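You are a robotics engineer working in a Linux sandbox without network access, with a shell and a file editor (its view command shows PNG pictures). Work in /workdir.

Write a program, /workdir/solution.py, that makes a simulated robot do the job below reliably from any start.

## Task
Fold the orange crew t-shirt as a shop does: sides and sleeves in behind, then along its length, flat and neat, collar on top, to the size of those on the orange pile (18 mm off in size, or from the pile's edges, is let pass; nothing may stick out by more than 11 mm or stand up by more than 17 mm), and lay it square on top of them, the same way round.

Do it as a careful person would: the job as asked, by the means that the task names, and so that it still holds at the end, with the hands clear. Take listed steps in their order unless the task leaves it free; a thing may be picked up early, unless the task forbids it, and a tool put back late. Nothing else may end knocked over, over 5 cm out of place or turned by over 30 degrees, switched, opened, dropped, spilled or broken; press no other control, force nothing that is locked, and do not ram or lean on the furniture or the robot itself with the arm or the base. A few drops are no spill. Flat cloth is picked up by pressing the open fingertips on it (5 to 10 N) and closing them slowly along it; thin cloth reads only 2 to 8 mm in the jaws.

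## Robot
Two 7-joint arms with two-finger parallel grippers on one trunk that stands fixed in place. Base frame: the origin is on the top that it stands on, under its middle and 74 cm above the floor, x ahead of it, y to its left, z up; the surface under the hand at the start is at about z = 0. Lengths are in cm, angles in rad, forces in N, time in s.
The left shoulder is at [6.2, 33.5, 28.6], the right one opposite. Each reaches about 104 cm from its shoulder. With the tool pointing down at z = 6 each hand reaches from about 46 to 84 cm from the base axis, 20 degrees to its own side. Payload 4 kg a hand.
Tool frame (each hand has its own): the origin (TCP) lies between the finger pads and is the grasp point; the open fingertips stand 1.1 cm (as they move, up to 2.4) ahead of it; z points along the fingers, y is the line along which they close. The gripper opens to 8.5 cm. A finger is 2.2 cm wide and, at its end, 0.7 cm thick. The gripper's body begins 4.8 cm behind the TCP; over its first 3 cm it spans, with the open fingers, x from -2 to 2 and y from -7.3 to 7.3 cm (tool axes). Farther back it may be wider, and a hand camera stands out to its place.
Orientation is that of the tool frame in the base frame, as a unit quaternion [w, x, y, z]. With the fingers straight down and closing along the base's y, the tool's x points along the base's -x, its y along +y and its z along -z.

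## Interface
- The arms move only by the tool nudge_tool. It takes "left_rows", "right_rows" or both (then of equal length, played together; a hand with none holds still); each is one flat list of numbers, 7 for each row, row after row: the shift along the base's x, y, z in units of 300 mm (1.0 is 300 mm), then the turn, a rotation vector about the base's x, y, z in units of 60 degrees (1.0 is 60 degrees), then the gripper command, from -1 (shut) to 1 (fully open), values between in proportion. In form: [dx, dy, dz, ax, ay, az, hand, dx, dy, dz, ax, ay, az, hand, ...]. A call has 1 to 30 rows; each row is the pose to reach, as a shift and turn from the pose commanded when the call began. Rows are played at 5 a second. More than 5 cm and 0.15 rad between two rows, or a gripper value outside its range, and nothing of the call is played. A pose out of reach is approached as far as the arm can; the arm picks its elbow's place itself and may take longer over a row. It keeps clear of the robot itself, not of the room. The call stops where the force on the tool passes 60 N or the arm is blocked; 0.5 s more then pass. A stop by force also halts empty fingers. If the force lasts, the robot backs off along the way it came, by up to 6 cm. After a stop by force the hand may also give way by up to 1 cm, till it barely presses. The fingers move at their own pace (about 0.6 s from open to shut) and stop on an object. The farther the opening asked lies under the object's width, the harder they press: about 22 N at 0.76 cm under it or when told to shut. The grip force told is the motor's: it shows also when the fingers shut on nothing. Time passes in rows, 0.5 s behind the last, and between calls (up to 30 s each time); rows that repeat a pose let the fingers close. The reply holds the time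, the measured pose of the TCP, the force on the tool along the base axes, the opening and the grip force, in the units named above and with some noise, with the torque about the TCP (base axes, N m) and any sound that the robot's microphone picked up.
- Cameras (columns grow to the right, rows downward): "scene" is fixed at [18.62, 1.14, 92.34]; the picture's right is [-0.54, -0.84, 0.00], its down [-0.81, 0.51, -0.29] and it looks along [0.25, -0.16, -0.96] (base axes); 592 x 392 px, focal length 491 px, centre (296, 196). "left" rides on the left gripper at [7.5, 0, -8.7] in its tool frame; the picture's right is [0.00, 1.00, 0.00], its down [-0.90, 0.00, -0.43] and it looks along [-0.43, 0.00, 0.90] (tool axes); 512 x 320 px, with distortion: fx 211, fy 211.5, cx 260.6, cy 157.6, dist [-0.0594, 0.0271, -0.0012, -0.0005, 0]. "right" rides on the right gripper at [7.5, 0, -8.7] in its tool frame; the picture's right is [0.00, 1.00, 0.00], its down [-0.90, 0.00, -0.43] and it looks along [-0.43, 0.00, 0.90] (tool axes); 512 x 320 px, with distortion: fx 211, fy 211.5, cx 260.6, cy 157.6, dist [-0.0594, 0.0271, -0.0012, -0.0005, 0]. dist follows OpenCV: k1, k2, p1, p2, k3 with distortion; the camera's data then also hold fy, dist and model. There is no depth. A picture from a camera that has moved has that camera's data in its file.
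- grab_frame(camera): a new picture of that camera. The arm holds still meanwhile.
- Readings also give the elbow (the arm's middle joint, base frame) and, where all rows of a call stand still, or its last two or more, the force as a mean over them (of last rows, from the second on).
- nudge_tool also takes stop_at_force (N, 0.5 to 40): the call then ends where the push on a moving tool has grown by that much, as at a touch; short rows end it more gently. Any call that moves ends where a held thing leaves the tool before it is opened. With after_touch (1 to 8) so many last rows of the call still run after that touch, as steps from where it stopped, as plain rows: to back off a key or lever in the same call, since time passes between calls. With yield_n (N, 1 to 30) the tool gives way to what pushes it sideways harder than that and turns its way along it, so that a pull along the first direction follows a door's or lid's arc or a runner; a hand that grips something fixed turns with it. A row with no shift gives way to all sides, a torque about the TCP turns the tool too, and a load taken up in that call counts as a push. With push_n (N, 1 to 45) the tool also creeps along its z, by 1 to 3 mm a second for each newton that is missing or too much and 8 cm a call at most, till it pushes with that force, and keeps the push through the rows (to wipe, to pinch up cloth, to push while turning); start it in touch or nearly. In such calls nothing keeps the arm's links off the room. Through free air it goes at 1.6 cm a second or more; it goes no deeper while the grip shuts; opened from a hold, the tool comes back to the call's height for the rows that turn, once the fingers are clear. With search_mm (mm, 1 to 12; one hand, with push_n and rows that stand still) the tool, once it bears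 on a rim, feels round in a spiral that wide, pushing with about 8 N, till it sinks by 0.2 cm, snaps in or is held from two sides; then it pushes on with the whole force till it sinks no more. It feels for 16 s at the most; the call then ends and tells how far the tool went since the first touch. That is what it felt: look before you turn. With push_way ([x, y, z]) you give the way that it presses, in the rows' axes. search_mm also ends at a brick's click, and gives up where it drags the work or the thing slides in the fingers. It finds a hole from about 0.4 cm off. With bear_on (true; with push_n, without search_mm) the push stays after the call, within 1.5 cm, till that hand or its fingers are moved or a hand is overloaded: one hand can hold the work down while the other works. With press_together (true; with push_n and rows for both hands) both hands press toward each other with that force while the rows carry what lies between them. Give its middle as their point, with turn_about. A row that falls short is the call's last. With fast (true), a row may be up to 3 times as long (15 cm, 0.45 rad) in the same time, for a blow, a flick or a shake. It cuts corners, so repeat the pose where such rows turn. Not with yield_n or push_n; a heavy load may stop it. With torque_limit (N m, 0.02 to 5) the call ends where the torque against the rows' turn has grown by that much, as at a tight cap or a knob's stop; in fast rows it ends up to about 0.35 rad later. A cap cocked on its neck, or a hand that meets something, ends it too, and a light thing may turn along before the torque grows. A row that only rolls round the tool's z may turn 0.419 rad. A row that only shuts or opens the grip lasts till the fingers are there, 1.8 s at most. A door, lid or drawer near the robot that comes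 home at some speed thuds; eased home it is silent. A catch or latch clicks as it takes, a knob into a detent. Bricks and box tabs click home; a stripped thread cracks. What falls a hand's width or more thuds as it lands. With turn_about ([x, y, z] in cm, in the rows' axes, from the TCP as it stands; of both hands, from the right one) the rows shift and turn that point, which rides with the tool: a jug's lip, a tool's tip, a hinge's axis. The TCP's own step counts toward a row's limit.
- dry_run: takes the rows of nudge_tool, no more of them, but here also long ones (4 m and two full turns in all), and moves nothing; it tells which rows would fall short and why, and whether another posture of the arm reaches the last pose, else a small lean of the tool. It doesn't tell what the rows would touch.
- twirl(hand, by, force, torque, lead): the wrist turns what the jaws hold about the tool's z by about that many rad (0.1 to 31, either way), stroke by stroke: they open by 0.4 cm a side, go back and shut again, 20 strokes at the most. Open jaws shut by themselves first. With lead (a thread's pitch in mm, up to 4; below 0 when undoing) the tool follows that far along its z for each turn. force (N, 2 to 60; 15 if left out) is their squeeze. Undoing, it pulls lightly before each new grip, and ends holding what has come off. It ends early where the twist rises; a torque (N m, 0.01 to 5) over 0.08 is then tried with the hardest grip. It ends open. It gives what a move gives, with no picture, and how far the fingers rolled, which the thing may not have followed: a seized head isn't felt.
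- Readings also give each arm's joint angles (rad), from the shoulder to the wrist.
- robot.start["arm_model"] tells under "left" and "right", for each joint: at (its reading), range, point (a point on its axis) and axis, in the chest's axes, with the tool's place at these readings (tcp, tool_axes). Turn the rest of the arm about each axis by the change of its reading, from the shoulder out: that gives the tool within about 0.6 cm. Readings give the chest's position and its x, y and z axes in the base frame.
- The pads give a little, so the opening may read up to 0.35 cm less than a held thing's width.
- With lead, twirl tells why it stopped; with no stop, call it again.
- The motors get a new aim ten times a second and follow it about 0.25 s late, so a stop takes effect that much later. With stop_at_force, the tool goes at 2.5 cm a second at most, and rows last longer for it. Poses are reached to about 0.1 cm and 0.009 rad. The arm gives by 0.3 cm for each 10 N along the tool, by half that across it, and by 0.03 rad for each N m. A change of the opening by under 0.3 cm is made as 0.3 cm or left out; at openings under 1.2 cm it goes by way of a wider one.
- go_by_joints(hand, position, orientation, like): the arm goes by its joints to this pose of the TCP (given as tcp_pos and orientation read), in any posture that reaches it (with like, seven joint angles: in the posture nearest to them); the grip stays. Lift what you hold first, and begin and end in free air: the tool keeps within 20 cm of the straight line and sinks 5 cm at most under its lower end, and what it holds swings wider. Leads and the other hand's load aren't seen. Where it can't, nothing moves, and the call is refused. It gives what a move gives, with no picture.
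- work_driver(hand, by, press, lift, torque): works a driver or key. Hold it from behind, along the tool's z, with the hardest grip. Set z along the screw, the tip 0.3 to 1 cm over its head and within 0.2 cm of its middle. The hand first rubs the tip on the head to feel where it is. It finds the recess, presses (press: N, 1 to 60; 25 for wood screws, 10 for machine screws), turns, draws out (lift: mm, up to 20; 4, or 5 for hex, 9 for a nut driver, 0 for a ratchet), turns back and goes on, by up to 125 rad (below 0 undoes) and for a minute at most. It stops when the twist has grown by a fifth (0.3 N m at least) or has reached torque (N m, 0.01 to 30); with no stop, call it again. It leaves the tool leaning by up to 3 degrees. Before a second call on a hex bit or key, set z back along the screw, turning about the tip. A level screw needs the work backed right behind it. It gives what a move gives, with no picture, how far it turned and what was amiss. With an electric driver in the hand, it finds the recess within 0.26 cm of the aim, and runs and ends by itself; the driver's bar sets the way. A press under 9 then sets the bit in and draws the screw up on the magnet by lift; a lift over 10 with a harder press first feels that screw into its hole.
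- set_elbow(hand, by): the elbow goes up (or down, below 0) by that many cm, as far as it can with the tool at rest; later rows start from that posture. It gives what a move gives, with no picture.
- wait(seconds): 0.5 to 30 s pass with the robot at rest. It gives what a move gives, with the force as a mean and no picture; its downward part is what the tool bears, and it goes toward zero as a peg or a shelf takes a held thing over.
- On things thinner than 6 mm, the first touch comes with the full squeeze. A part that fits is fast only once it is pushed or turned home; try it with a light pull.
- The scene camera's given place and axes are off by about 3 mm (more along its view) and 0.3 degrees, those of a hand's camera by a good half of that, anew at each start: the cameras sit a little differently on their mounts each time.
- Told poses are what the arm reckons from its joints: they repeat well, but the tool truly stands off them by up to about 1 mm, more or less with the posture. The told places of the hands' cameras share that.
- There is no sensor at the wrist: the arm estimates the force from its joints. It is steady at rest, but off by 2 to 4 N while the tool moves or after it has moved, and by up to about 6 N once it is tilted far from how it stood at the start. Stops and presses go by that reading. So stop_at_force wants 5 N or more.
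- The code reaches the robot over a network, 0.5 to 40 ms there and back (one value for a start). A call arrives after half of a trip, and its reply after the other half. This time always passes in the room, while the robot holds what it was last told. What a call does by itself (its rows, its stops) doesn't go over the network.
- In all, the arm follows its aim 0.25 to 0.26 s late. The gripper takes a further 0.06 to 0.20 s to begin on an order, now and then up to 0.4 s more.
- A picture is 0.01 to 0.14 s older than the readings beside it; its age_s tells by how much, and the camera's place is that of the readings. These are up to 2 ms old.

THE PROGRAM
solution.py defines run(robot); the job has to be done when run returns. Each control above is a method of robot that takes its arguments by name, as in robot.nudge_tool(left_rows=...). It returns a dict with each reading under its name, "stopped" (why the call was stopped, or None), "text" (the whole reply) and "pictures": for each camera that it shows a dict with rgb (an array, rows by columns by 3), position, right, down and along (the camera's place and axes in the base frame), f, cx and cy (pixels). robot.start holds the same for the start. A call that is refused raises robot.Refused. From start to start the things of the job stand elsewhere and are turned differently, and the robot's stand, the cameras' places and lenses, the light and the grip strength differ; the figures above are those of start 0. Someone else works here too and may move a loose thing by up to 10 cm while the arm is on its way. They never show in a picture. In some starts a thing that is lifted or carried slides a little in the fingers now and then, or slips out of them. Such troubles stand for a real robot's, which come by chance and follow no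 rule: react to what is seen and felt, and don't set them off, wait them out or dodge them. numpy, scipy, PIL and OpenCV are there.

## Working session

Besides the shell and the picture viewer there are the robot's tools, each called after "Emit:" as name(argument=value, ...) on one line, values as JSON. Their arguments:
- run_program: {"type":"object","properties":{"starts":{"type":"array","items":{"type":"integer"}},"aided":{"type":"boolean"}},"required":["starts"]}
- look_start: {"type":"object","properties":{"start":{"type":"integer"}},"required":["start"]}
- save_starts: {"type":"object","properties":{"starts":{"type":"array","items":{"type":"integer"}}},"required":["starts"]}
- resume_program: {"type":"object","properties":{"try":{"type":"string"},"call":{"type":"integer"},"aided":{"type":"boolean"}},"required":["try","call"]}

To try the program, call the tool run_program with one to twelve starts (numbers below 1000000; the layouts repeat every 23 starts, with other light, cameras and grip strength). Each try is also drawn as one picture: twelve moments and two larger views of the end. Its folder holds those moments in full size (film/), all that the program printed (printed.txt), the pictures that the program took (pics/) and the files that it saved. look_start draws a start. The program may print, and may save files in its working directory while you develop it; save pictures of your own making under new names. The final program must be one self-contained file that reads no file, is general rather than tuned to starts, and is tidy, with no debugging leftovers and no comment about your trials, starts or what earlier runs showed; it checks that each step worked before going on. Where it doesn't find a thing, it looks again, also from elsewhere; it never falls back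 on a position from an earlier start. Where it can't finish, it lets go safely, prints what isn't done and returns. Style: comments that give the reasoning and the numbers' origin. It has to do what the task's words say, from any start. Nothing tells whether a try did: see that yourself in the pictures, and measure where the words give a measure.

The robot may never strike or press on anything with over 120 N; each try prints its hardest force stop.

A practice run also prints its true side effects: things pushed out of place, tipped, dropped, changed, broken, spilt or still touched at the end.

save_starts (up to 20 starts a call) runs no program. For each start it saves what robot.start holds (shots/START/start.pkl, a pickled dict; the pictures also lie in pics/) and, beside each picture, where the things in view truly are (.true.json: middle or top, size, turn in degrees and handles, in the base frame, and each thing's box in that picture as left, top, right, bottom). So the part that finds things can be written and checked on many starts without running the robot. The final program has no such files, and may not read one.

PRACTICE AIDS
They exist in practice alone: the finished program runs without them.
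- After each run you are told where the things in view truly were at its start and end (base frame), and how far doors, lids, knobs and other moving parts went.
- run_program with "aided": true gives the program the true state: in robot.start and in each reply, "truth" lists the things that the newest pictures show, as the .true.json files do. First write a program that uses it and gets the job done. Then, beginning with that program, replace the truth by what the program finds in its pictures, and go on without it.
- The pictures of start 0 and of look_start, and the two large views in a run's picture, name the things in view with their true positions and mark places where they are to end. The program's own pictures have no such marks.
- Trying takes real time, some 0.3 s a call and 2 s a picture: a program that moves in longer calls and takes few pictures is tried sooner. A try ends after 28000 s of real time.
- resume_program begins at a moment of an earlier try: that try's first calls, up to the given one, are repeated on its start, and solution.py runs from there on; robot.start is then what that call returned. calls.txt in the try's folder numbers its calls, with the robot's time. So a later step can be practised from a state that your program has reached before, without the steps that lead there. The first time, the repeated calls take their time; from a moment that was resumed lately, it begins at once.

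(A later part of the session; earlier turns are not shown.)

```bash
cd /workdir; cat src/g_job.py
```

```text
# ------------------------------------------------------------------- the job

SWINGS = (0, 35, -35)           # a corner can be pinched from several sides

# Where the hands hold for the lay by the shirt's side, in the shirt's frame.
SIDE_HANDS = np.array([SLEEVE_TOP - (2.6, 1.1), HEM + (2, -2)])

# Where they hold a shirt whose sides are folded in, to let its far side fall open again.
EDGE_HANDS = np.array([(43.0, HALF_WIDTH - 2), (2.0, HALF_WIDTH - 2)])

# The side folds. The first is along the line that the hands hold; its bend takes up
# cloth, so that line lies a little farther out than the edge that it makes.
FOLD = HALF_WIDTH + 0.4
SHOULDER = np.array([np.interp(FOLD, (NECK[1], SEAM[1]), (NECK[0], SEAM[0])), FOLD])
FOLD_HANDS = np.array([(SHOULDER[0] - 2.2, HALF_WIDTH - 1.4), (1.8, HALF_WIDTH - 1.4)])
TURN_BACK = 20.7                # the fingertips' height at the turn that makes the second
FOLD_SLANT = 0.018              # without it the hem's end comes out 0.8 cm wider than the collar's

# The last fold: where the hands hold, and the prices of its leads (see tuck_stops).
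TUCK_GRIP = 6.7
MID = 0.4
LEADS = {18: 0.0, 7: 0.6, 1: 1.3}

# The pull onto the pile. Leaned by SCOOP degrees, the outer finger reaches the top while the
# inner one presses on the cloth, and so gets under both halves. It grips PULL_GRIP from the
# middle toward the collar, whose corner would else roll under.
SCOOP, PULL_GRIP = 11, 0.5
PULL_TRAILS = (25, 12, 0, -12, -24)
TAIL, BERTH = 18.0, 28.0        # see plan_pull; the berth leaves room for a finger by the pile


def side_folds(begin):
    """The stops (as in Lay) that fold both sides in. Held by the first fold's line, the
    shirt hangs with that side dropped behind it. Its far side is drawn onto the top,
    front down; then the hands turn back and lay the body over it, front up."""
    z, b = TURN_BACK + fingertip(0.0), TURN_BACK - 1
    return [(begin, 42, 0), (b - 10, z + 1.6, 0), (b, z, 0), (b - 4, z - 1.4, 0), (0.4 * b, 0.55 * z, 10), (0.0, 3.6, 20)]


def tuck_travel(lead):
    """How far the hands go in the last fold. As they rise the hem is drawn to 11.5 cm ahead
    of them; they must go 23 cm beyond where it stays, or it is left rolled under."""
    return min(lead, 11) + 11.5 + 23


def tuck_stops(lead):
    """The hands' way in the last fold, as (toward the hem, height, trail). Lifted by its middle
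    line just until the hem comes free, and carried on in an arc about the hem, the shirt lies
    down with the hem's half under the collar's. Lifted higher, the sleeves would swing out. They
    stay in best where the hands go some way, the lead, as they rise; but that takes room."""
    end = tuck_travel(lead)
    return [(0, 6, 0), (lead / 2, 15, 0), (lead, 22, 0), (end - 18, 21, 0), (end - 8, 15, 0), (end - 2, 7, 5),
            (end, 4.2, 15), (end + 4, 5.7, 15), (end + 4, 14, 0)]


def fold_holds():
    """Holds on the first fold's line, at the shoulder and the hem, in the shirt's frame."""
    return [Hold(point, out, 1.8, 4.0, (0, 1), (0, 20, -20))
            for point, out in ((SHOULDER - (0.4, 0), (1, 0)), ((0.0, FOLD), (-1, 0)))]


def ridge_hold(point, support=0.0):
    """A hold anywhere within the cloth."""
    return Hold(point, (1, 0), 0.0, 7.0, (1, 0), (0, 45, 90, 135), support=support)


def mirrored(frames):
    return Frame(frames.origin, frames.first, -frames.second)


class Job(Hands):
    """The steps from the heap to the pile."""

    def __init__(self, robot):
        super().__init__(robot)
        self.last = None                        # the kind of the last lay, if it went well,
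        self.ended_in = self.left_at = None     # its frame, and where it left the held points
        self.tries = []                         # the kinds of lay since work was last begun anew
        self.repeated = False                   # whether the last lay had the holds of the one before
        self.misses = []                        # holds with which a lay failed
        self.slides = self.tucks = 0
        self.placed = None                      # the packet and its print's place, once it is on the pile
        self.bite = 4.3                         # of the pinch that draws the packet onto the pile

    # The bench and the pile

    def survey(self):
        """Map the bench and find the pile. Returns where the shirt seems to be."""
        rig, bench = self.rig, self.bench
        spheres = {h: rig.spheres(h)[0] for h in HANDS}
        pictures = [Picture(data, camera, spheres) for camera, data in rig.robot.start["pictures"].items()]
        bench.find_edge(pictures)
        bench.learn(pictures)
        rig.raise_elbows()
        # The middle of the strip that both hands work on, then to its left and right.
        middle = np.array([40.0, 0.0])
        middle -= bench.normal * short(bench.depth(middle), 22)
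        for shift in (15, 45, -20):
            place = middle + bench.along * min(shift, rig.walls[1][1] - middle @ bench.along - 25)
            new = self.pictures_of(place, bench.along, 58, 20)
            bench.find_edge(new)
            pictures += new
            view = TopView(pictures, bench, np.array([35.0, 15.0]), np.array([75.0, 105.0]), 3.0, cell=0.5)
            if self.measure_pile(find_slab(view)[0].centre):
                view = TopView(pictures, bench, np.array([35.0, 15.0]), np.array([75.0, 105.0]), 1.5, bench.pile.box(1.5), 0.5)
                try:
                    return Cloth(view, bench).centre
                except Trouble:
                    return middle
        raise Trouble("the pile was not found")

    def measure_pile(self, near):
        """Look at the pile from close above; at first also from aside, for its height."""
        bench = self.bench
        top = 4.0 if bench.pile is None else bench.pile.top
        for _ in range(2):
            above = self.picture_of(near, 42)
            slab, likeness = find_slab(TopView([above], bench, near, 32, top - 1), near, 15)
            if likeness > 0.7 and norm(slab.centre - near) < 6:
                break
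            near = slab.centre
        if likeness < 0.7:
            return False
        if bench.pile is None:
            aside = self.picture_of(slab.centre, 42, offset=-16 * self.rig.arms[above.camera].outward(slab.centre))
            height, agreement = print_height([above, aside], slab)
            top = height + 0.6 if agreement > 0.8 else top      # the print lies in a slight hollow
        # A folded shirt is widest about 1.7 cm under its top.
        view = TopView([above], bench, slab.centre, 22, top - 1.7)
        slab = fit_slab(view, find_slab(view, slab.centre, 4)[0])
        self.rig.block = bench.pile = Slab(slab.centre, slab.along, slab.size + (0.9, 0), top)     # its ends are rounded
        self.note("pile", slab.centre, bearing(slab.along), slab.size, top, likeness)
        return True

    def see_shirt(self, centre, long_way=None, height=58.0, name=""):
        """Find the whole shirt, looking first at `centre`; None if it is nowhere on the top."""
        bench = self.bench
        long_way = bench.along if long_way is None else long_way
        pictures, cloth = [], None
        elsewhere = iter((35, -35, 70, -70))
        while len(pictures) < 12:
            pictures += self.pictures_of(centre, long_way, height)
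            under = TopView(pictures[-2:], bench, bench.pile.centre, 16, bench.pile.top - 1.7, cell=0.5)
            u, v = np.moveaxis(bench.pile.local(under.grid.xy), -1, 0)
            plain = (bench.pile.distance(under.grid.xy) < -2.5) & ((u < -3) | (np.abs(v) > 7))
            if (plain & under.known & ~under.cloth).sum() * under.grid.cell ** 2 > 15:
                self.measure_pile(bench.pile.centre)        # bare top shows there: it was moved
            try:
                cloth = Cloth(TopView(pictures, bench, centre, 55, 0.5, bench.pile.box(1.5)), bench)
            except Trouble:
                centre = centre + bench.along * next(elsewhere, 0)
                continue
            if (cloth.unseen < 4 and norm(cloth.centre - centre) < 20) or len(pictures) >= 6:
                break
            if len(pictures) >= 4:
                pictures.append(self.rig.picture("scene"))
            centre, long_way = cloth.centre, turned(long_way, 0 if len(pictures) < 4 else 60)
        if cloth:
            self.show(cloth, name)
        return cloth

    def show(self, *what):
        pass

    # Where to work

    def tuck_room(self, strips, lead):
        """A price for the room that the last fold takes. The collar may hang a little over
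        the top's edge before it, and the fold itself afterwards."""
        bench, beyond = self.bench, tuck_travel(lead) + 1 - LENGTH / 2
        uv = along_rim(STRIP - (STRIP[:, :1] == 0) * [beyond, 0], 4.0)
        xy = strips.world(uv)
        depth = bench.depth(xy) + np.interp(uv[:, 0], (-beyond, 10 - beyond, 35, LENGTH), (2, 0, 0, 5))
        return (LEADS[lead] + (short(np.minimum(bench.clear(xy), bench.pile.distance(xy)).min(-1), 3.0) / 2.5) ** 2
                + (short(depth.min(-1), 4.0) / 4) ** 2 + short(bench.fence(xy).min(-1), 0.0) / 10)

    def find_stations(self):
        """Try the last fold on the model at many places; keep those where it can be done."""
        rig, middle = self.rig, np.array([LENGTH / 2, 0.0])
        xy = self.bench.grid.xy[::2, ::2].reshape(-1, 2)
        xy = xy[(np.maximum(*(rig.reach(h, xy) for h in HANDS)) < 3) & (self.bench.room(xy) > HALF_WIDTH)]
        place, turn = (v.ravel() for v in np.meshgrid(range(len(xy)), Lay.TURNS))
        strips = facing(xy[place] - middle[0] * heading(turn), turn)
        efforts = []
        for hands, lead in itertools.product((HANDS, HANDS[::-1]), LEADS):
            efforts.append(self.tuck_room(strips, lead))
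            for ahead, z, way in ((0, 2, strips.second), (lead, 22, None), (tuck_travel(lead) + 2, 4, None)):
                places = {h: strips.world(middle + (-ahead, v)) for h, v in zip(hands, (TUCK_GRIP, -TUCK_GRIP))}
                # So close together, the hands have room only well ahead of the columns.
                efforts[-1] += rig.tangle(places) / 4 + sum(
                    rig.reach(h, spot, way, z) + (short(spot[:, 0], 30.0) / 10) ** 2 for h, spot in places.items()) / 2
        order, traits, found = np.min(efforts, 0), np.c_[xy[place] / 8, strips.first * 3.5], {}
        for _ in range(120):
            i = order.argmin()
            order += 0.5 * (norm(traits - traits[i]) < 1)
            order[i] = np.inf
            if plan := self.plan_tuck(strips[i]):
                found[i] = plan.cost
        if not found:
            raise Trouble("there is no room for the last fold")
        self.stations = strips[list(found)]
        self.station_prices = list(found.values()) + norm(self.stations.world((-6, 0)) - self.bench.pile.centre) / 120
        self.note("stations", len(found), np.sort(self.station_prices)[::8])

    def station_price(self, strips):
        """The price of the last fold for shirts in these frames, with a slide before it."""
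        middle = np.array([LENGTH / 2, 0.0])
        shift = norm(strips.world(middle)[:, None] - self.stations.world(middle))
        turn = np.abs(wrap(bearing(strips.first)[:, None] - bearing(self.stations.first)))
        slide = np.minimum(shift / 8 + turn / 30, 0.5) + shift / 60 + turn_price(1.5 * turn)
        return (self.station_prices / 2 + slide).min(1)

    def plan_lays(self):
        """Price the kinds of lay, the last first: each must leave the shirt where
        the hands can go on with it."""
        rig, bench, home = self.rig, self.bench, self.home()
        self.find_stations()

        def lying(xy):
            return bench.cramp(xy) + (norm(xy.mean(-2) - home) / 45) ** 2

        def folded(frames, _):
            strips = shirt_in(frames, *FOLD_HANDS)
            rim = strips.world(along_rim(STRIP, 8.0))
            return lying(rim) / 2 + (short(bench.room(rim).min(1), 3.5) / 3) ** 2 + self.station_price(strips)

        def opened(frames, shirt, far):
            return (lying(frames.world(spread_over(np.array([(22, -1), (27, far), (-21, far), (-21, -1)]))))
                    + self.pinch_price(shirt, *fold_holds()) + self.fold.onward(mirrored(shirt)) / 2
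                    + (short(bench.room(shirt.world([SLEEVE_TOP, HEM])).min(1), 3.5) / 2) ** 2)

        def near_side(frames, stops):
            return opened(frames, shirt_in(frames, *SIDE_HANDS), stops[1][0])

        def far_side(frames, _):
            return opened(frames, mirrored(shirt_in(frames, *EDGE_HANDS)), 28)

        def halved(frames, stops):
            half, far = DIAGONAL / 2 - 1, min(33, stops[0][0] - 2)
            pairs = [(Hold((0, far - 2), (0, 1), swings=SWINGS), Hold((side * half, 1), (side, 0), swings=SWINGS)) for side in (1, -1)]
            return (lying(frames.world(spread_over(np.array([(half, 0), (14, far), (-14, far), (-half, 0)]))))
                    + sum(np.minimum(self.pinch_price(frames, *pair), 5.0) for pair in pairs) / 2)

        def long(frames, stops):
            far = min(55, stops[0][0] - 2)
            ends = (Hold((0, far), (0, 1), swings=SWINGS), Hold((0, -1), (0, -1), swings=SWINGS))
            onward = [self.diagonal.onward(Frame(frames.origin, frames.second * a, frames.first * b)) for a in (1, -1) for b in (1, -1)]
            return (lying(frames.world(spread_over(np.array([(0, 0), (9, 15), (9, far - 10), (0, far), (-9, far - 10), (-9, 15)]))))
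                    + self.pinch_price(frames, *ends) + np.min(onward, 0))

        def draws(path, hang, *options):
            return [(path(hang, draw), price) for draw, price in options]

        def span(hands):
            return norm(hands[0] - hands[1])

        self.fold = Lay(rig, bench, span(FOLD_HANDS), ((side_folds(-6), 0), (side_folds(-1), 0.3)), folded, FOLD_SLANT)
        self.reopen = Lay(rig, bench, span(EDGE_HANDS), draws(drawn_out, 35, (36, 0), (32, 0.4), (29, 1.0)), far_side)
        self.side = Lay(rig, bench, span(SIDE_HANDS), draws(doubled_under, 43, (33, 0), (28, 0.2), (25, 0.8)), near_side)
        self.diagonal = Lay(rig, bench, DIAGONAL - 5, draws(drawn_out, 34, (40, 0), (34, 0.3), (29, 0.8), (24, 1.6)), halved)
        self.lane = Lay(rig, bench, 0, draws(drawn_out, 57, (64, 0), (57, 0.4), (50, 1.2)), long)

    # Spreading the shirt and folding its sides

    def edge_hold(self, cloth, k, bite=3.0):
        return Hold(cloth.rim[k], cloth.out[k], bite, bite + 2, swings=SWINGS)

    def corner(self, cloth, merit):
        """The rim's point with the most merit, sharp corners preferred. A little chance
        keeps a pinch that has failed from being tried again just so."""
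        merit = merit - 12 * cloth.share - 3 * short(self.bench.room(cloth.rim + cloth.out * 2), 1.5) - 30 * ~cloth.true_edge
        merit -= short(1.5, np.minimum(*(self.rig.reach(h, cloth.rim) for h in HANDS))) * 5
        return (merit - sum(8.0 * (norm(cloth.rim - miss) < 4) for miss in self.misses[-3:])).argmax()

    def flat_sides(self, cloth):
        """For each side of the shirt that lies flat enough for the side folds: the holds,
        the handedness that has it for the +v side, and how far it is off the flat outline."""
        found = []
        for shirt in (cloth.shirt, mirrored(cloth.shirt)) if cloth.shirt else ():
            fits = [cloth.fit_shoulder(shirt), cloth.fit_corner(shirt)]
            holds = [hold.placed(frame) for hold, (frame, _) in zip(fold_holds(), fits)]
            gap, span = max(gap for _, gap in fits), norm(holds[0].point - holds[1].point)
            self.note("ready", round(fits[0][1], 2), round(fits[1][1], 2), round(span, 1), shirt.local(fits[1][0].world(HEM)))
            if gap < 0.7 and span > 40:
                found.append((holds, shirt.handedness(), gap))
        return found

    def plan_fold(self, holds, handedness, gap):
        """The lay that folds both sides in and leaves the print on top."""
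        plan = self.plan_lay(holds, self.fold, np.where(self.fold.frames.handedness() == handedness, np.inf, 0.0))
        plan.cost += 2 * gap
        return plan

    def plan_open(self, cloth, ends, kind):
        """Hung by two points of one side, the shirt falls open. The face that is up now
        stays up where the cloth ends on the same side of the holds."""
        holds = [self.edge_hold(cloth, k) for k in ends]
        same = kind.frames.handedness() == np.sign(left_of(holds[0].point - holds[1].point) @ (cloth.centre - holds[1].point))
        # A first lay by the side is often followed by a second, which can turn the shirt over.
        return self.plan_lay(holds, kind, np.where(same == (cloth.print_area > 8), 0.0, 20.0 if self.side in self.tries else 4.0))

    def plan_reopen(self, cloth):
        """The lay that opens side folds which have come out badly, or None."""
        strip, length, sides = cloth.strip()
        if not (44 < length < 52 and 16 < np.median(sides[:, 1] - sides[:, 0]) < 26 and cloth.print_area > 20):
            return None
        ends = [[cloth.nearest(strip.world((u, side * HALF_WIDTH))) for u in (SHOULDER[0], 0)] for side in (1, -1)]
        return cheapest(attempt(self.plan_open, cloth, pair, self.reopen) for pair in ends)

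    def same_holds(self, points):
        """Whether two points are those by which the last lay had the shirt's side."""
        return self.last is self.side and (norm(np.array(points)[:, None] - self.left_at).min(1) < 6).all()

    def side_choices(self, cloth, misplaced):
        """Pairs of the rim's points that may be the ends of a side, the likeliest first. After
        a lay by both hands the shirt is nearly flat, so a poorer likeness will do."""
        flat = self.last not in (None, self.lane)
        choices = [choice for choice in cloth.flanks() if choice[0] < (3.2 if flat else 2.2)]
        if flat:
            choices += [(3.2 + unlike, ends) for unlike, ends in cloth.corner_pairs()]
        # The same holds give the same lay; that is of use only to move the shirt or turn it over.
        if self.last is self.side and (misplaced or (cloth.print_area < 8 and not self.repeated)):
            return sorted(choices + [(3.0, tuple(cloth.nearest(xy) for xy in self.left_at))])
        return sorted(choice for choice in choices if not self.same_holds(cloth.rim[list(choice[1])]))

    def plan_side(self, cloth, misplaced):
        """The best lay by the shirt's side, or None."""
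        best = None
        for unlike, ends in self.side_choices(cloth, misplaced)[:4]:
            self.note("choice", round(unlike, 1), cloth.rim[list(ends)])
            if best and best.cost < 3 * unlike + 2:
                break
            if plan := attempt(self.plan_open, cloth, ends, self.side):
                plan.cost += 3 * unlike
                best = cheapest([best, plan])
        return best

    def next_lay(self, cloth):
        """The plan that takes a shirt which is not yet folded farthest on. One that several
        lays have not put right is tangled, and is begun anew."""
        flat = self.flat_sides(cloth)
        plan = cheapest(attempt(self.plan_fold, *side) for side in flat)
        if flat and not plan and self.last:     # it lies well, but out of the arms' reach
            self.last.blame(self.ended_in)
        if not plan and self.last in (self.fold, None) and self.tries.count(self.reopen) < 3:
            plan = self.plan_reopen(cloth)
        if not plan and self.tries.count(self.side) < 4:
            plan = self.plan_side(cloth, bool(flat))
        # Hung by one point, the shirt's lowest point is a corner; laid out long, that is its
        # far end. Hung by that one, the far end is the opposite corner, 53 to 58 cm away.
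        far = self.corner(cloth, norm(cloth.rim - self.left_at[0]) if self.last is self.lane else 0.3 * norm(cloth.rim - cloth.centre))
        near = self.corner(cloth, norm(cloth.rim - cloth.rim[far]))
        self.note("length", norm(cloth.rim[far] - cloth.rim[near]))
        enough = 53 - 1.5 * short(2, self.tries.count(self.lane))
        if not plan and self.last is self.lane and norm(cloth.rim[far] - cloth.rim[near]) > enough:
            plan = attempt(self.plan_lay, [self.edge_hold(cloth, k) for k in (far, near)], self.diagonal)
        for k in (far, near, *cloth.corners):
            plan = plan or attempt(self.plan_lay, [self.edge_hold(cloth, k, 3.0 if self.last is self.lane else 4.0)], self.lane)
        middle = cloth.view.grid.xy.reshape(-1, 2)[np.minimum(cloth.depth, self.bench.room(cloth.view.grid.xy) - 4).argmax()]
        return plan or self.plan_lay([ridge_hold(middle)], self.lane)

    def do_lay(self, plan):
        """Returns where to look for the shirt afterwards: its middle and its long way."""
        kind, frame = plan.kind, plan.frame
        points = [hold.point for hold in plan.holds.values()]
        self.repeated = kind is self.side and self.same_holds(points)
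        self.last, self.misses = None, self.misses + points
        self.lay(plan)
        del self.misses[-len(points):]
        # The corners lie down 2 cm outside the places where the hands let go.
        self.last, self.left_at = kind, frame.world(np.c_[kind.offsets * 1.1, -2 + 0 * kind.offsets])
        self.ended_in, self.slides = frame, 0
        if kind is self.lane and self.tries[-1:] != [kind]:
            self.tries = []
        self.tries.append(kind)
        if kind is self.lane:
            return frame.world((0, 27)), frame.second
        return frame.world((0, 10 if kind is self.fold else 15)), frame.first

    # Folding along the length

    def plan_tuck(self, strip, length=LENGTH):
        """The plan for the last fold, or None. The hands lean apart to pass each other."""
        middle, best = length / 2 + MID, None       # so that the collar ends on the hem, not beyond it
        holds = [Hold((middle, side * TUCK_GRIP), (1, 0), 0.0, 7.0, (1, 0), splays=[(0, -lean * side) for lean in (-8, 4, 16, 26)])
                 for side in (1, -1)]
        for lead in sorted(LEADS, key=lambda lead: self.tuck_room(strip, lead)):
            room = self.tuck_room(strip, lead)
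            if room + 0.5 > (best.cost if best else 9.0):
                break
            paths = [[(at(strip.world(hold.point - (ahead, 0)), z), 0, strip.first * trail) for ahead, z, trail in tuck_stops(lead)]
                     for hold in holds]
            plan = attempt(self.plan_carry, [hold.placed(strip) for hold in holds], paths)
            if plan:
                plan.cost += room + sum((1 + poses[k][1][2, 2]) for poses in plan.poses.values() for k in (4, 8))
                plan.frame, plan.kind = Frame(strip.world((middle - tuck_travel(lead) + 12, 0)), -strip.first, -strip.second), lead
                best = cheapest([best, plan])
        return best

    def as_strip(self, cloth):
        """The frame and length of a shirt whose sides are folded in well, else None.
        A flap that is too narrow, as where the print is off the middle, would fall open."""
        if cloth.shirt is None:
            return None
        strip, length, sides = cloth.strip()
        widths, off = sides[:, 1] - sides[:, 0], strip.local(cloth.shirt.world([(LENGTH - 7, 0), (LENGTH / 2, 0)]))[:, 1]
        self.note("strip", round(length, 1), widths[::5], off, sides.mean(1)[::10])
        wanted = self.bench.pile.size[1] - 1.8        # the last fold spreads it by that much
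        if (abs(length - LENGTH) < 2.2 and np.abs(off).max() < 2.0 and abs(np.median(widths) - wanted) < 1.5
                and widths.max() < wanted + 2.4 and widths[:38].min() > wanted - 2.2):
            return strip, length
        return None

    def fold_length(self, strip, length):
        """Fold along the length, or first slide the shirt to where that can be done. Returns
        where to look next, or None if neither is possible."""
        tuck, slide = self.plan_tuck(strip, length), None
        self.note("stay", tuck and tuck.cost, self.station_prices.min())
        if self.slides < 4 and (not tuck or tuck.cost > self.station_prices.min() + 0.7 + self.slides / 2):
            if self.slides:         # it has been slid here, so this place is worse than it seemed
                self.station_prices += (norm(self.stations.world(STRIP) - strip.world(STRIP)).max(1) < 8) * 0.7
            slide = attempt(self.plan_slide, strip, np.array([(37, 0), (11, 0)]), along_rim(STRIP, 8.0), self.stations, self.station_prices)
        plan = cheapest([tuck, slide])
        if plan is None:
            return None
        self.last = None
        if plan is slide:
            self.slides += 1
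            self.slide(plan)
            return plan.frame.world((LENGTH / 2, 0)), plan.frame.first
        self.note("tuck", list(plan.holds), strip.origin, round(bearing(strip.first)), plan.kind, plan.cost, plan)
        self.slides, self.tucks = 0, self.tucks + 1
        self.pinch(plan)
        self.rig.move(*(plan.leg(k) for k in range(2, len(plan) - 2)))
        self.check_grip(plan.holds)
        self.let_go([plan.leg(-2), plan.leg(-1)])
        return plan.frame.origin, plan.frame.first
```

```bash
cd /workdir; cat src/h_pile.py
```

```text
    # Onto the pile. Often only one hand reaches it, and from one hand the folded shirt cannot
    # hang without falling open. So it is slid to a berth beside the pile and drawn up from there.

    def see_folded(self, centre, base):
        """A folded shirt that lies on the height `base`: its view, the frame of its print,
        and how well that matches. Its outline is 1.5 cm, its print 2.3 cm over the base."""
        picture = self.picture_of(centre, 42)
        views = [TopView([picture], self.bench, centre, 30, base + z, None if base else self.bench.pile.box(1.5)) for z in (1.5, 2.3)]
        if not views[0].cloth.any() or not views[1].cloth.any():
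            raise Trouble("the folded shirt is not in sight")
        return views[0], *find_print(views[1], norm(views[1].grid.xy - centre) < 18)

    def see_packet(self, centre):
        """The folded shirt on the top: its slab, and its print's place in that; None if
        it is not neat or not of the pile's size."""
        for _ in range(2):
            view, marks, match = self.see_folded(centre, 0.0)
            cloth = Cloth(view, self.bench)
            if norm(cloth.centre - centre) < 5 and match > 0.85:
                break
            centre = cloth.centre
        packet = fit_slab(view, Slab(cloth.centre, marks.first, SLAB_SIZE, 2.3))
        off, out = np.abs(packet.size - self.bench.pile.size).max(), packet.distance(cloth.rim).max()
        self.show(cloth, "packet", [packet.corners()])
        self.note("packet", packet.centre, round(bearing(packet.first)), packet.size, round(out, 1), round(match, 2), packet.local(marks.origin), round(wrap(bearing(marks.first) - bearing(packet.first)), 1), round(cloth.area / packet.size.prod(), 2))
        if match < 0.85 or off > self.leeway() or out > 1.0 or cloth.area < 0.85 * packet.size.prod():
            return None
        return packet, packet.local(marks.origin)

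    def leeway(self):
        """Of the 1.8 cm that the task lets pass, a part is kept back for errors of measure."""
        return min(1.4 + 0.1 * self.tucks, 1.8)

    def plan_pull(self, packet):
        """The plan for drawing the packet onto the pile by the middle of its nearer side.
        It follows the hand like a cart with its axle TAIL behind, so that axle is led along
        a smooth curve. The plan's `bend` sums up how much that curve turns."""
        pile = self.bench.pile
        side = np.sign((pile.centre - packet.centre) @ pile.second)
        out, end = side * packet.second, side * pile.second
        hold = Hold(packet.world((-PULL_GRIP, side * packet.size[1] / 2)), out, self.bite, self.bite + 2.5)
        goal = pile.world(packet.local(hold.spots(0)[1]))
        first, last = hold.spots(0)[1] - TAIL * out, goal - TAIL * end
        length = norm(last - first)
        a, b = (wrap(bearing(last - first) - bearing(way)) for way in (out, end))
        curve = interpolate.CubicHermiteSpline((0, 1), (first, last), (out * length, end * length))

        # Stops as (share of the curve, cm ahead of it, height). 6.6 cm over the pile the drooping
        # corners just clear its edge; held higher, the packet curls.
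        stops = [(0.02, 0, 4)] + [(f, -f, pile.top + 6.6) for f in np.linspace(0.08, 1, 6)] + [(1, 0, pile.top + 1)]

        def ways(i):
            """The edge lies down best from fingers that trail; a wall or the arm's reach may forbid it."""
            found = []
            for trail, aside, flip in itertools.product(PULL_TRAILS, (0, 17, -17, 34, -34), (1, -1)):
                r = tool_down(out * flip, left_of(out) * aside - out * SCOOP)
                p = tips_at(at(hold.spots(0)[0]), r, hold.opening)
                poses = [(p + UP * HOVER, r), (p, r)]
                for f, ahead, z in stops:
                    way = unit(curve(f, 1))
                    r = tool_down(way * flip, left_of(way) * aside - way * np.interp(f, (0, 0.08), (SCOOP, trail)))
                    poses.append((tips_at(at(curve(f) + (TAIL + ahead) * way, z), r, 0.0), r))
                # Only the outer finger moves as they open; any drag on the upper half would ruck it.
                p = poses[-1][0] + 2.3 * flip * r[:, 1] + 0.3 * r[:, 2]
                poses += [(p, r), (p + at(1.7 * end, 5.6), r), (p + at(0.7 * end, 11), r)]
                found.append(((25 - trail) / 50 + abs(aside) / 100, poses, (0, flip)))
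            return {HANDS[i]: found}

        with self.rig.on_pile():
            i, plan = self.rig.choose([0.0, 0.0], ways)
        plan.holds = {HANDS[i]: hold}
        plan.side, plan.bend = side, abs(a) + abs(b) + abs(a + b) + 4 * short(3.5, abs(length - BERTH - 1.5))
        return plan

    def berth(self, size):
        """The best place from which to draw the packet onto the pile, and the bend of that pull."""
        pile = self.bench.pile
        side, turn = (v.ravel() for v in np.meshgrid((1, -1), np.arange(-40, 41, 5)))
        end, axle = bearing(pile.first) + 90 * side, TAIL + self.bite - size[1] / 2
        centre = pile.centre - axle * heading(end) - BERTH * heading(end - turn / 2) + axle * heading(end - turn)
        berths = facing(centre, bearing(pile.first) - turn)
        outline = along_rim(Slab((0, 0), heading(0), size, 0).corners(), 4.0)
        price = (turn / 20) ** 2 + short(self.slide_room(berths.world(outline)), 2.0) + norm(centre - self.home()) / 20
        for i in np.argsort(price)[:12]:
            try:
                return berths[i], self.plan_pull(Slab(centre[i], berths.first[i], size, 0)).bend
            except Trouble:
                continue
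        raise Trouble("no hand reaches the pile")

    def slide_toward(self, packet, berth):
        """Slide the packet to the berth, or to a place on the way. Returns where it is then."""
        bench, pivot = self.bench, np.zeros(2)
        outline = along_rim(packet.local(packet.corners()), 4.0)
        xy = bench.grid.xy[::3, ::3].reshape(-1, 2)
        xy = np.r_[[berth.origin, packet.centre], xy[(bench.room(xy) > 9) & (norm(xy - packet.centre) < 70)]]
        place, share = (v.ravel() for v in np.meshgrid(range(len(xy)), (1, 0.75, 0.5, 0.25, 0)))
        left = (1 - share) * wrap(bearing(berth.first) - bearing(packet.first))
        goals = facing(xy[place], bearing(berth.first) - left)
        prices = (self.slide_price(goals, berth, pivot, outline) + norm(goals.origin - berth.origin) / 25 + np.abs(left) / 45
                  + short(self.slide_room(goals.world(outline)), min(self.slide_room(berth.world(outline)), 2.0)))
        stays = (norm(goals.origin - packet.centre) < 6) & (np.abs(wrap(bearing(goals.first) - bearing(packet.first))) < 15)
        prices[1:] += 0.5 + 3 * stays[1:]
        plan = self.plan_slide(packet, pivot[None], outline, goals, prices)
        self.slide(plan)
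        return plan.frame.origin

    def pull(self, plan):
        rig, (hand,) = self.rig, plan.holds
        self.pinch(plan, leeway=1.5)
        if rig.opening(hand) < 0.42:        # both halves read 0.55 cm or more, the upper one alone 0.3
            self.bite = min(self.bite + 0.6, 5.8)
            raise Trouble("only the upper half was pinched")
        rig.move(*(plan.leg(k) | {"step": 3.0} for k in range(2, len(plan) - 3)))
        self.check_grip(plan.holds)
        rig.withdraw({hand: (*plan.leg(-3)[hand], 5.0), "rows": 4}, plan.leg(-2), {hand: (*plan.leg(-1)[hand], OPEN)})

    def stroke(self, strokes, opening=3.0):
        """Strokes over the shirt on the pile, each from, to (in the pile's frame) and height."""
        rig, pile = self.rig, self.bench.pile
        stops = [stop for a, b, z in strokes for stop in ((a, 5.5), (a, z), (b, z), (b, 5.5))]

        def ways(i):
            arm, found = rig.arms[HANDS[i]], []
            for closing in heading(bearing(arm.outward(pile.centre)) + np.array([90, -90, 50, -50, 130, -130])):
                poses = []
                for uv, z in [(stops[0][0], 11), *stops, (stops[-1][0], 11)]:
                    xy = pile.world(uv)
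                    r = tool_down(closing, arm.easy_lean(at(xy, pile.top + 6), way=left_of(closing), limit=44))
                    poses.append((tips_at(at(xy, pile.top + z), r, opening), r))
                found.append((np.mean([1 + r[2, 2] for _, r in poses]) * 3, poses, None))
            return {HANDS[i]: found}

        with rig.on_pile():
            i, plan = rig.choose([rig.reach(h, pile.centre) for h in HANDS], ways)
        rig.begin(plan)
        legs = [{HANDS[i]: (*plan.leg(k)[HANDS[i]], opening), "rows": 2 if k % 4 in (2, 3) else 1} for k in range(1, len(plan))]
        for k in range(0, len(legs) - 1, 4):
            if rig.play(*legs[k:k + 4]):
                rig.withdraw(legs[k + 3])
        rig.withdraw(legs[-1], {HANDS[i]: (None, None, OPEN), "rows": 3})

    def smooth(self, side):
        """The corners that led have lagged by about 2 cm, which leaves humps beside them: brush
        them out lightly (pressed, the cloth is 0.7 cm thick), then pat the collar and the fold."""
        strokes = [((7, 6.2), (8.3, 7.6), 0.8)]
        strokes += [(uv, uv, 0.2) for uv in ((-6, 6), (-9, 0), (-5, 0), (5, 5), (9, 6), (9, 0), (9, -6))]
        self.stroke([(np.array(a) * (1, side), np.array(b) * (1, side), z) for a, b, z in strokes])

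    def lies_well(self, packet, print_place):
        """Whether the shirt lies square on the pile. Its edges show only where they stand out
        over the pile's; the opposite edge then falls short by as much, and by what the shirt
        is smaller. The print tells the rest, but roughly: the upper half gives way."""
        pile = self.bench.pile
        view, marks, match = self.see_folded(pile.centre, pile.top)
        rim = pile.local(view.grid.outline(view.grid.piece(view.grid.morph(view.cloth, cv2.MORPH_OPEN, 0.5), pile.centre)))
        over = np.abs(rim).max(0) - pile.size / 2 + short(packet.size, pile.size)
        shift, turn = pile.local(marks.origin) - print_place, wrap(bearing(marks.first) - bearing(pile.first))
        self.show_top(view, "onpile", [pile.corners()])
        self.note("onpile", np.r_[-rim.min(0), rim.max(0)] - np.tile(pile.size / 2, 2), over, shift, round(turn, 1), round(match, 2))
        return match > 0.85 and abs(turn) < 10 and over.max() < self.leeway() + 0.2 and (np.abs(shift) < (2.0, 3.0)).all()

    def show_top(self, *what):
        pass

    def lift_off(self):
        """Take the shirt off the pile again. Returns where to look for it."""
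        pile = self.bench.pile
        with self.rig.on_pile():
            plan = self.plan_lay([ridge_hold(pile.world((-5, 0)), pile.top)], self.lane)
        return self.do_lay(plan)

    def pile_is_bare(self):
        """Whether the print on top of the pile is that of its own top shirt, going by its height."""
        pile = self.bench.pile
        above = self.picture_of(pile.centre, 42)
        aside = self.picture_of(pile.centre, 42, offset=-16 * self.rig.arms[above.camera].outward(pile.centre))
        height, agreement = print_height([above, aside], pile)
        return agreement > 0.8 and height < pile.top + 0.3

    def stack(self, centre):
        """Bring the folded shirt onto the pile. Returns False if it is not fit for that."""
        checked = False
        for _ in range(10):
            found = self.see_packet(centre)
            if found is None:
                break
            packet = found[0]
            if not checked and norm(packet.centre - self.bench.pile.centre) < BERTH + 8:
                checked = self.measure_pile(self.bench.pile.centre)
            berth, bend = self.berth(packet.size)
            plan = attempt(self.plan_pull, packet)
            self.note("berth", berth.origin, round(bearing(berth.first)), round(bend), plan and round(plan.bend))
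            if plan and plan.bend < bend + 14:
                self.note("pull", plan.cost, plan)
                self.pull(plan)
                self.placed = found
                self.smooth(plan.side)
                return True
            centre = self.slide_toward(packet, berth)
            self.look = centre, None
        return False

    # The whole

    def step(self):
        """Look at the shirt and take it a step on. Returns whether the job is done."""
        if self.placed is not None:
            placed, self.placed = self.placed, None
            if self.lies_well(*placed):
                return True
            self.look, self.name = self.lift_off(), "lane"
        cloth = self.see_shirt(*self.look, name=self.name)
        if cloth is None:
            if self.pile_is_bare():
                raise Lost("the shirt is nowhere on the top")
            self.look, self.name = self.lift_off(), "lane"
            return False
        self.look = cloth.centre, None
        if cloth.shirt and cloth.area < 700:        # a packet covers 530 cm2, a strip 950
            self.last = None
            if self.stack(cloth.centre):
                return False
            cloth = self.see_shirt(*self.look, name="badpacket") or cloth
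        strip = self.as_strip(cloth)
        look = strip and self.fold_length(*strip)
        self.look = look or self.do_lay(self.next_lay(cloth))
        self.name = {None: "strip" if self.slides else "tucked", self.lane: "lane", self.diagonal: "diag", self.side: "side", self.fold: "strip", self.reopen: "reopen"}[self.last]
        return False

    def do(self, steps=70):
        self.look, self.name = (self.survey(), None), "heap"
        self.plan_lays()
        while steps > 0 or self.placed is not None:
            steps -= 1
            try:
                if self.step():
                    return
            except Trouble as why:
                self.note("Trouble", why)
                self.make_safe()
                self.name = "unknown"
        raise Trouble("the shirt would not come out neat enough")
```

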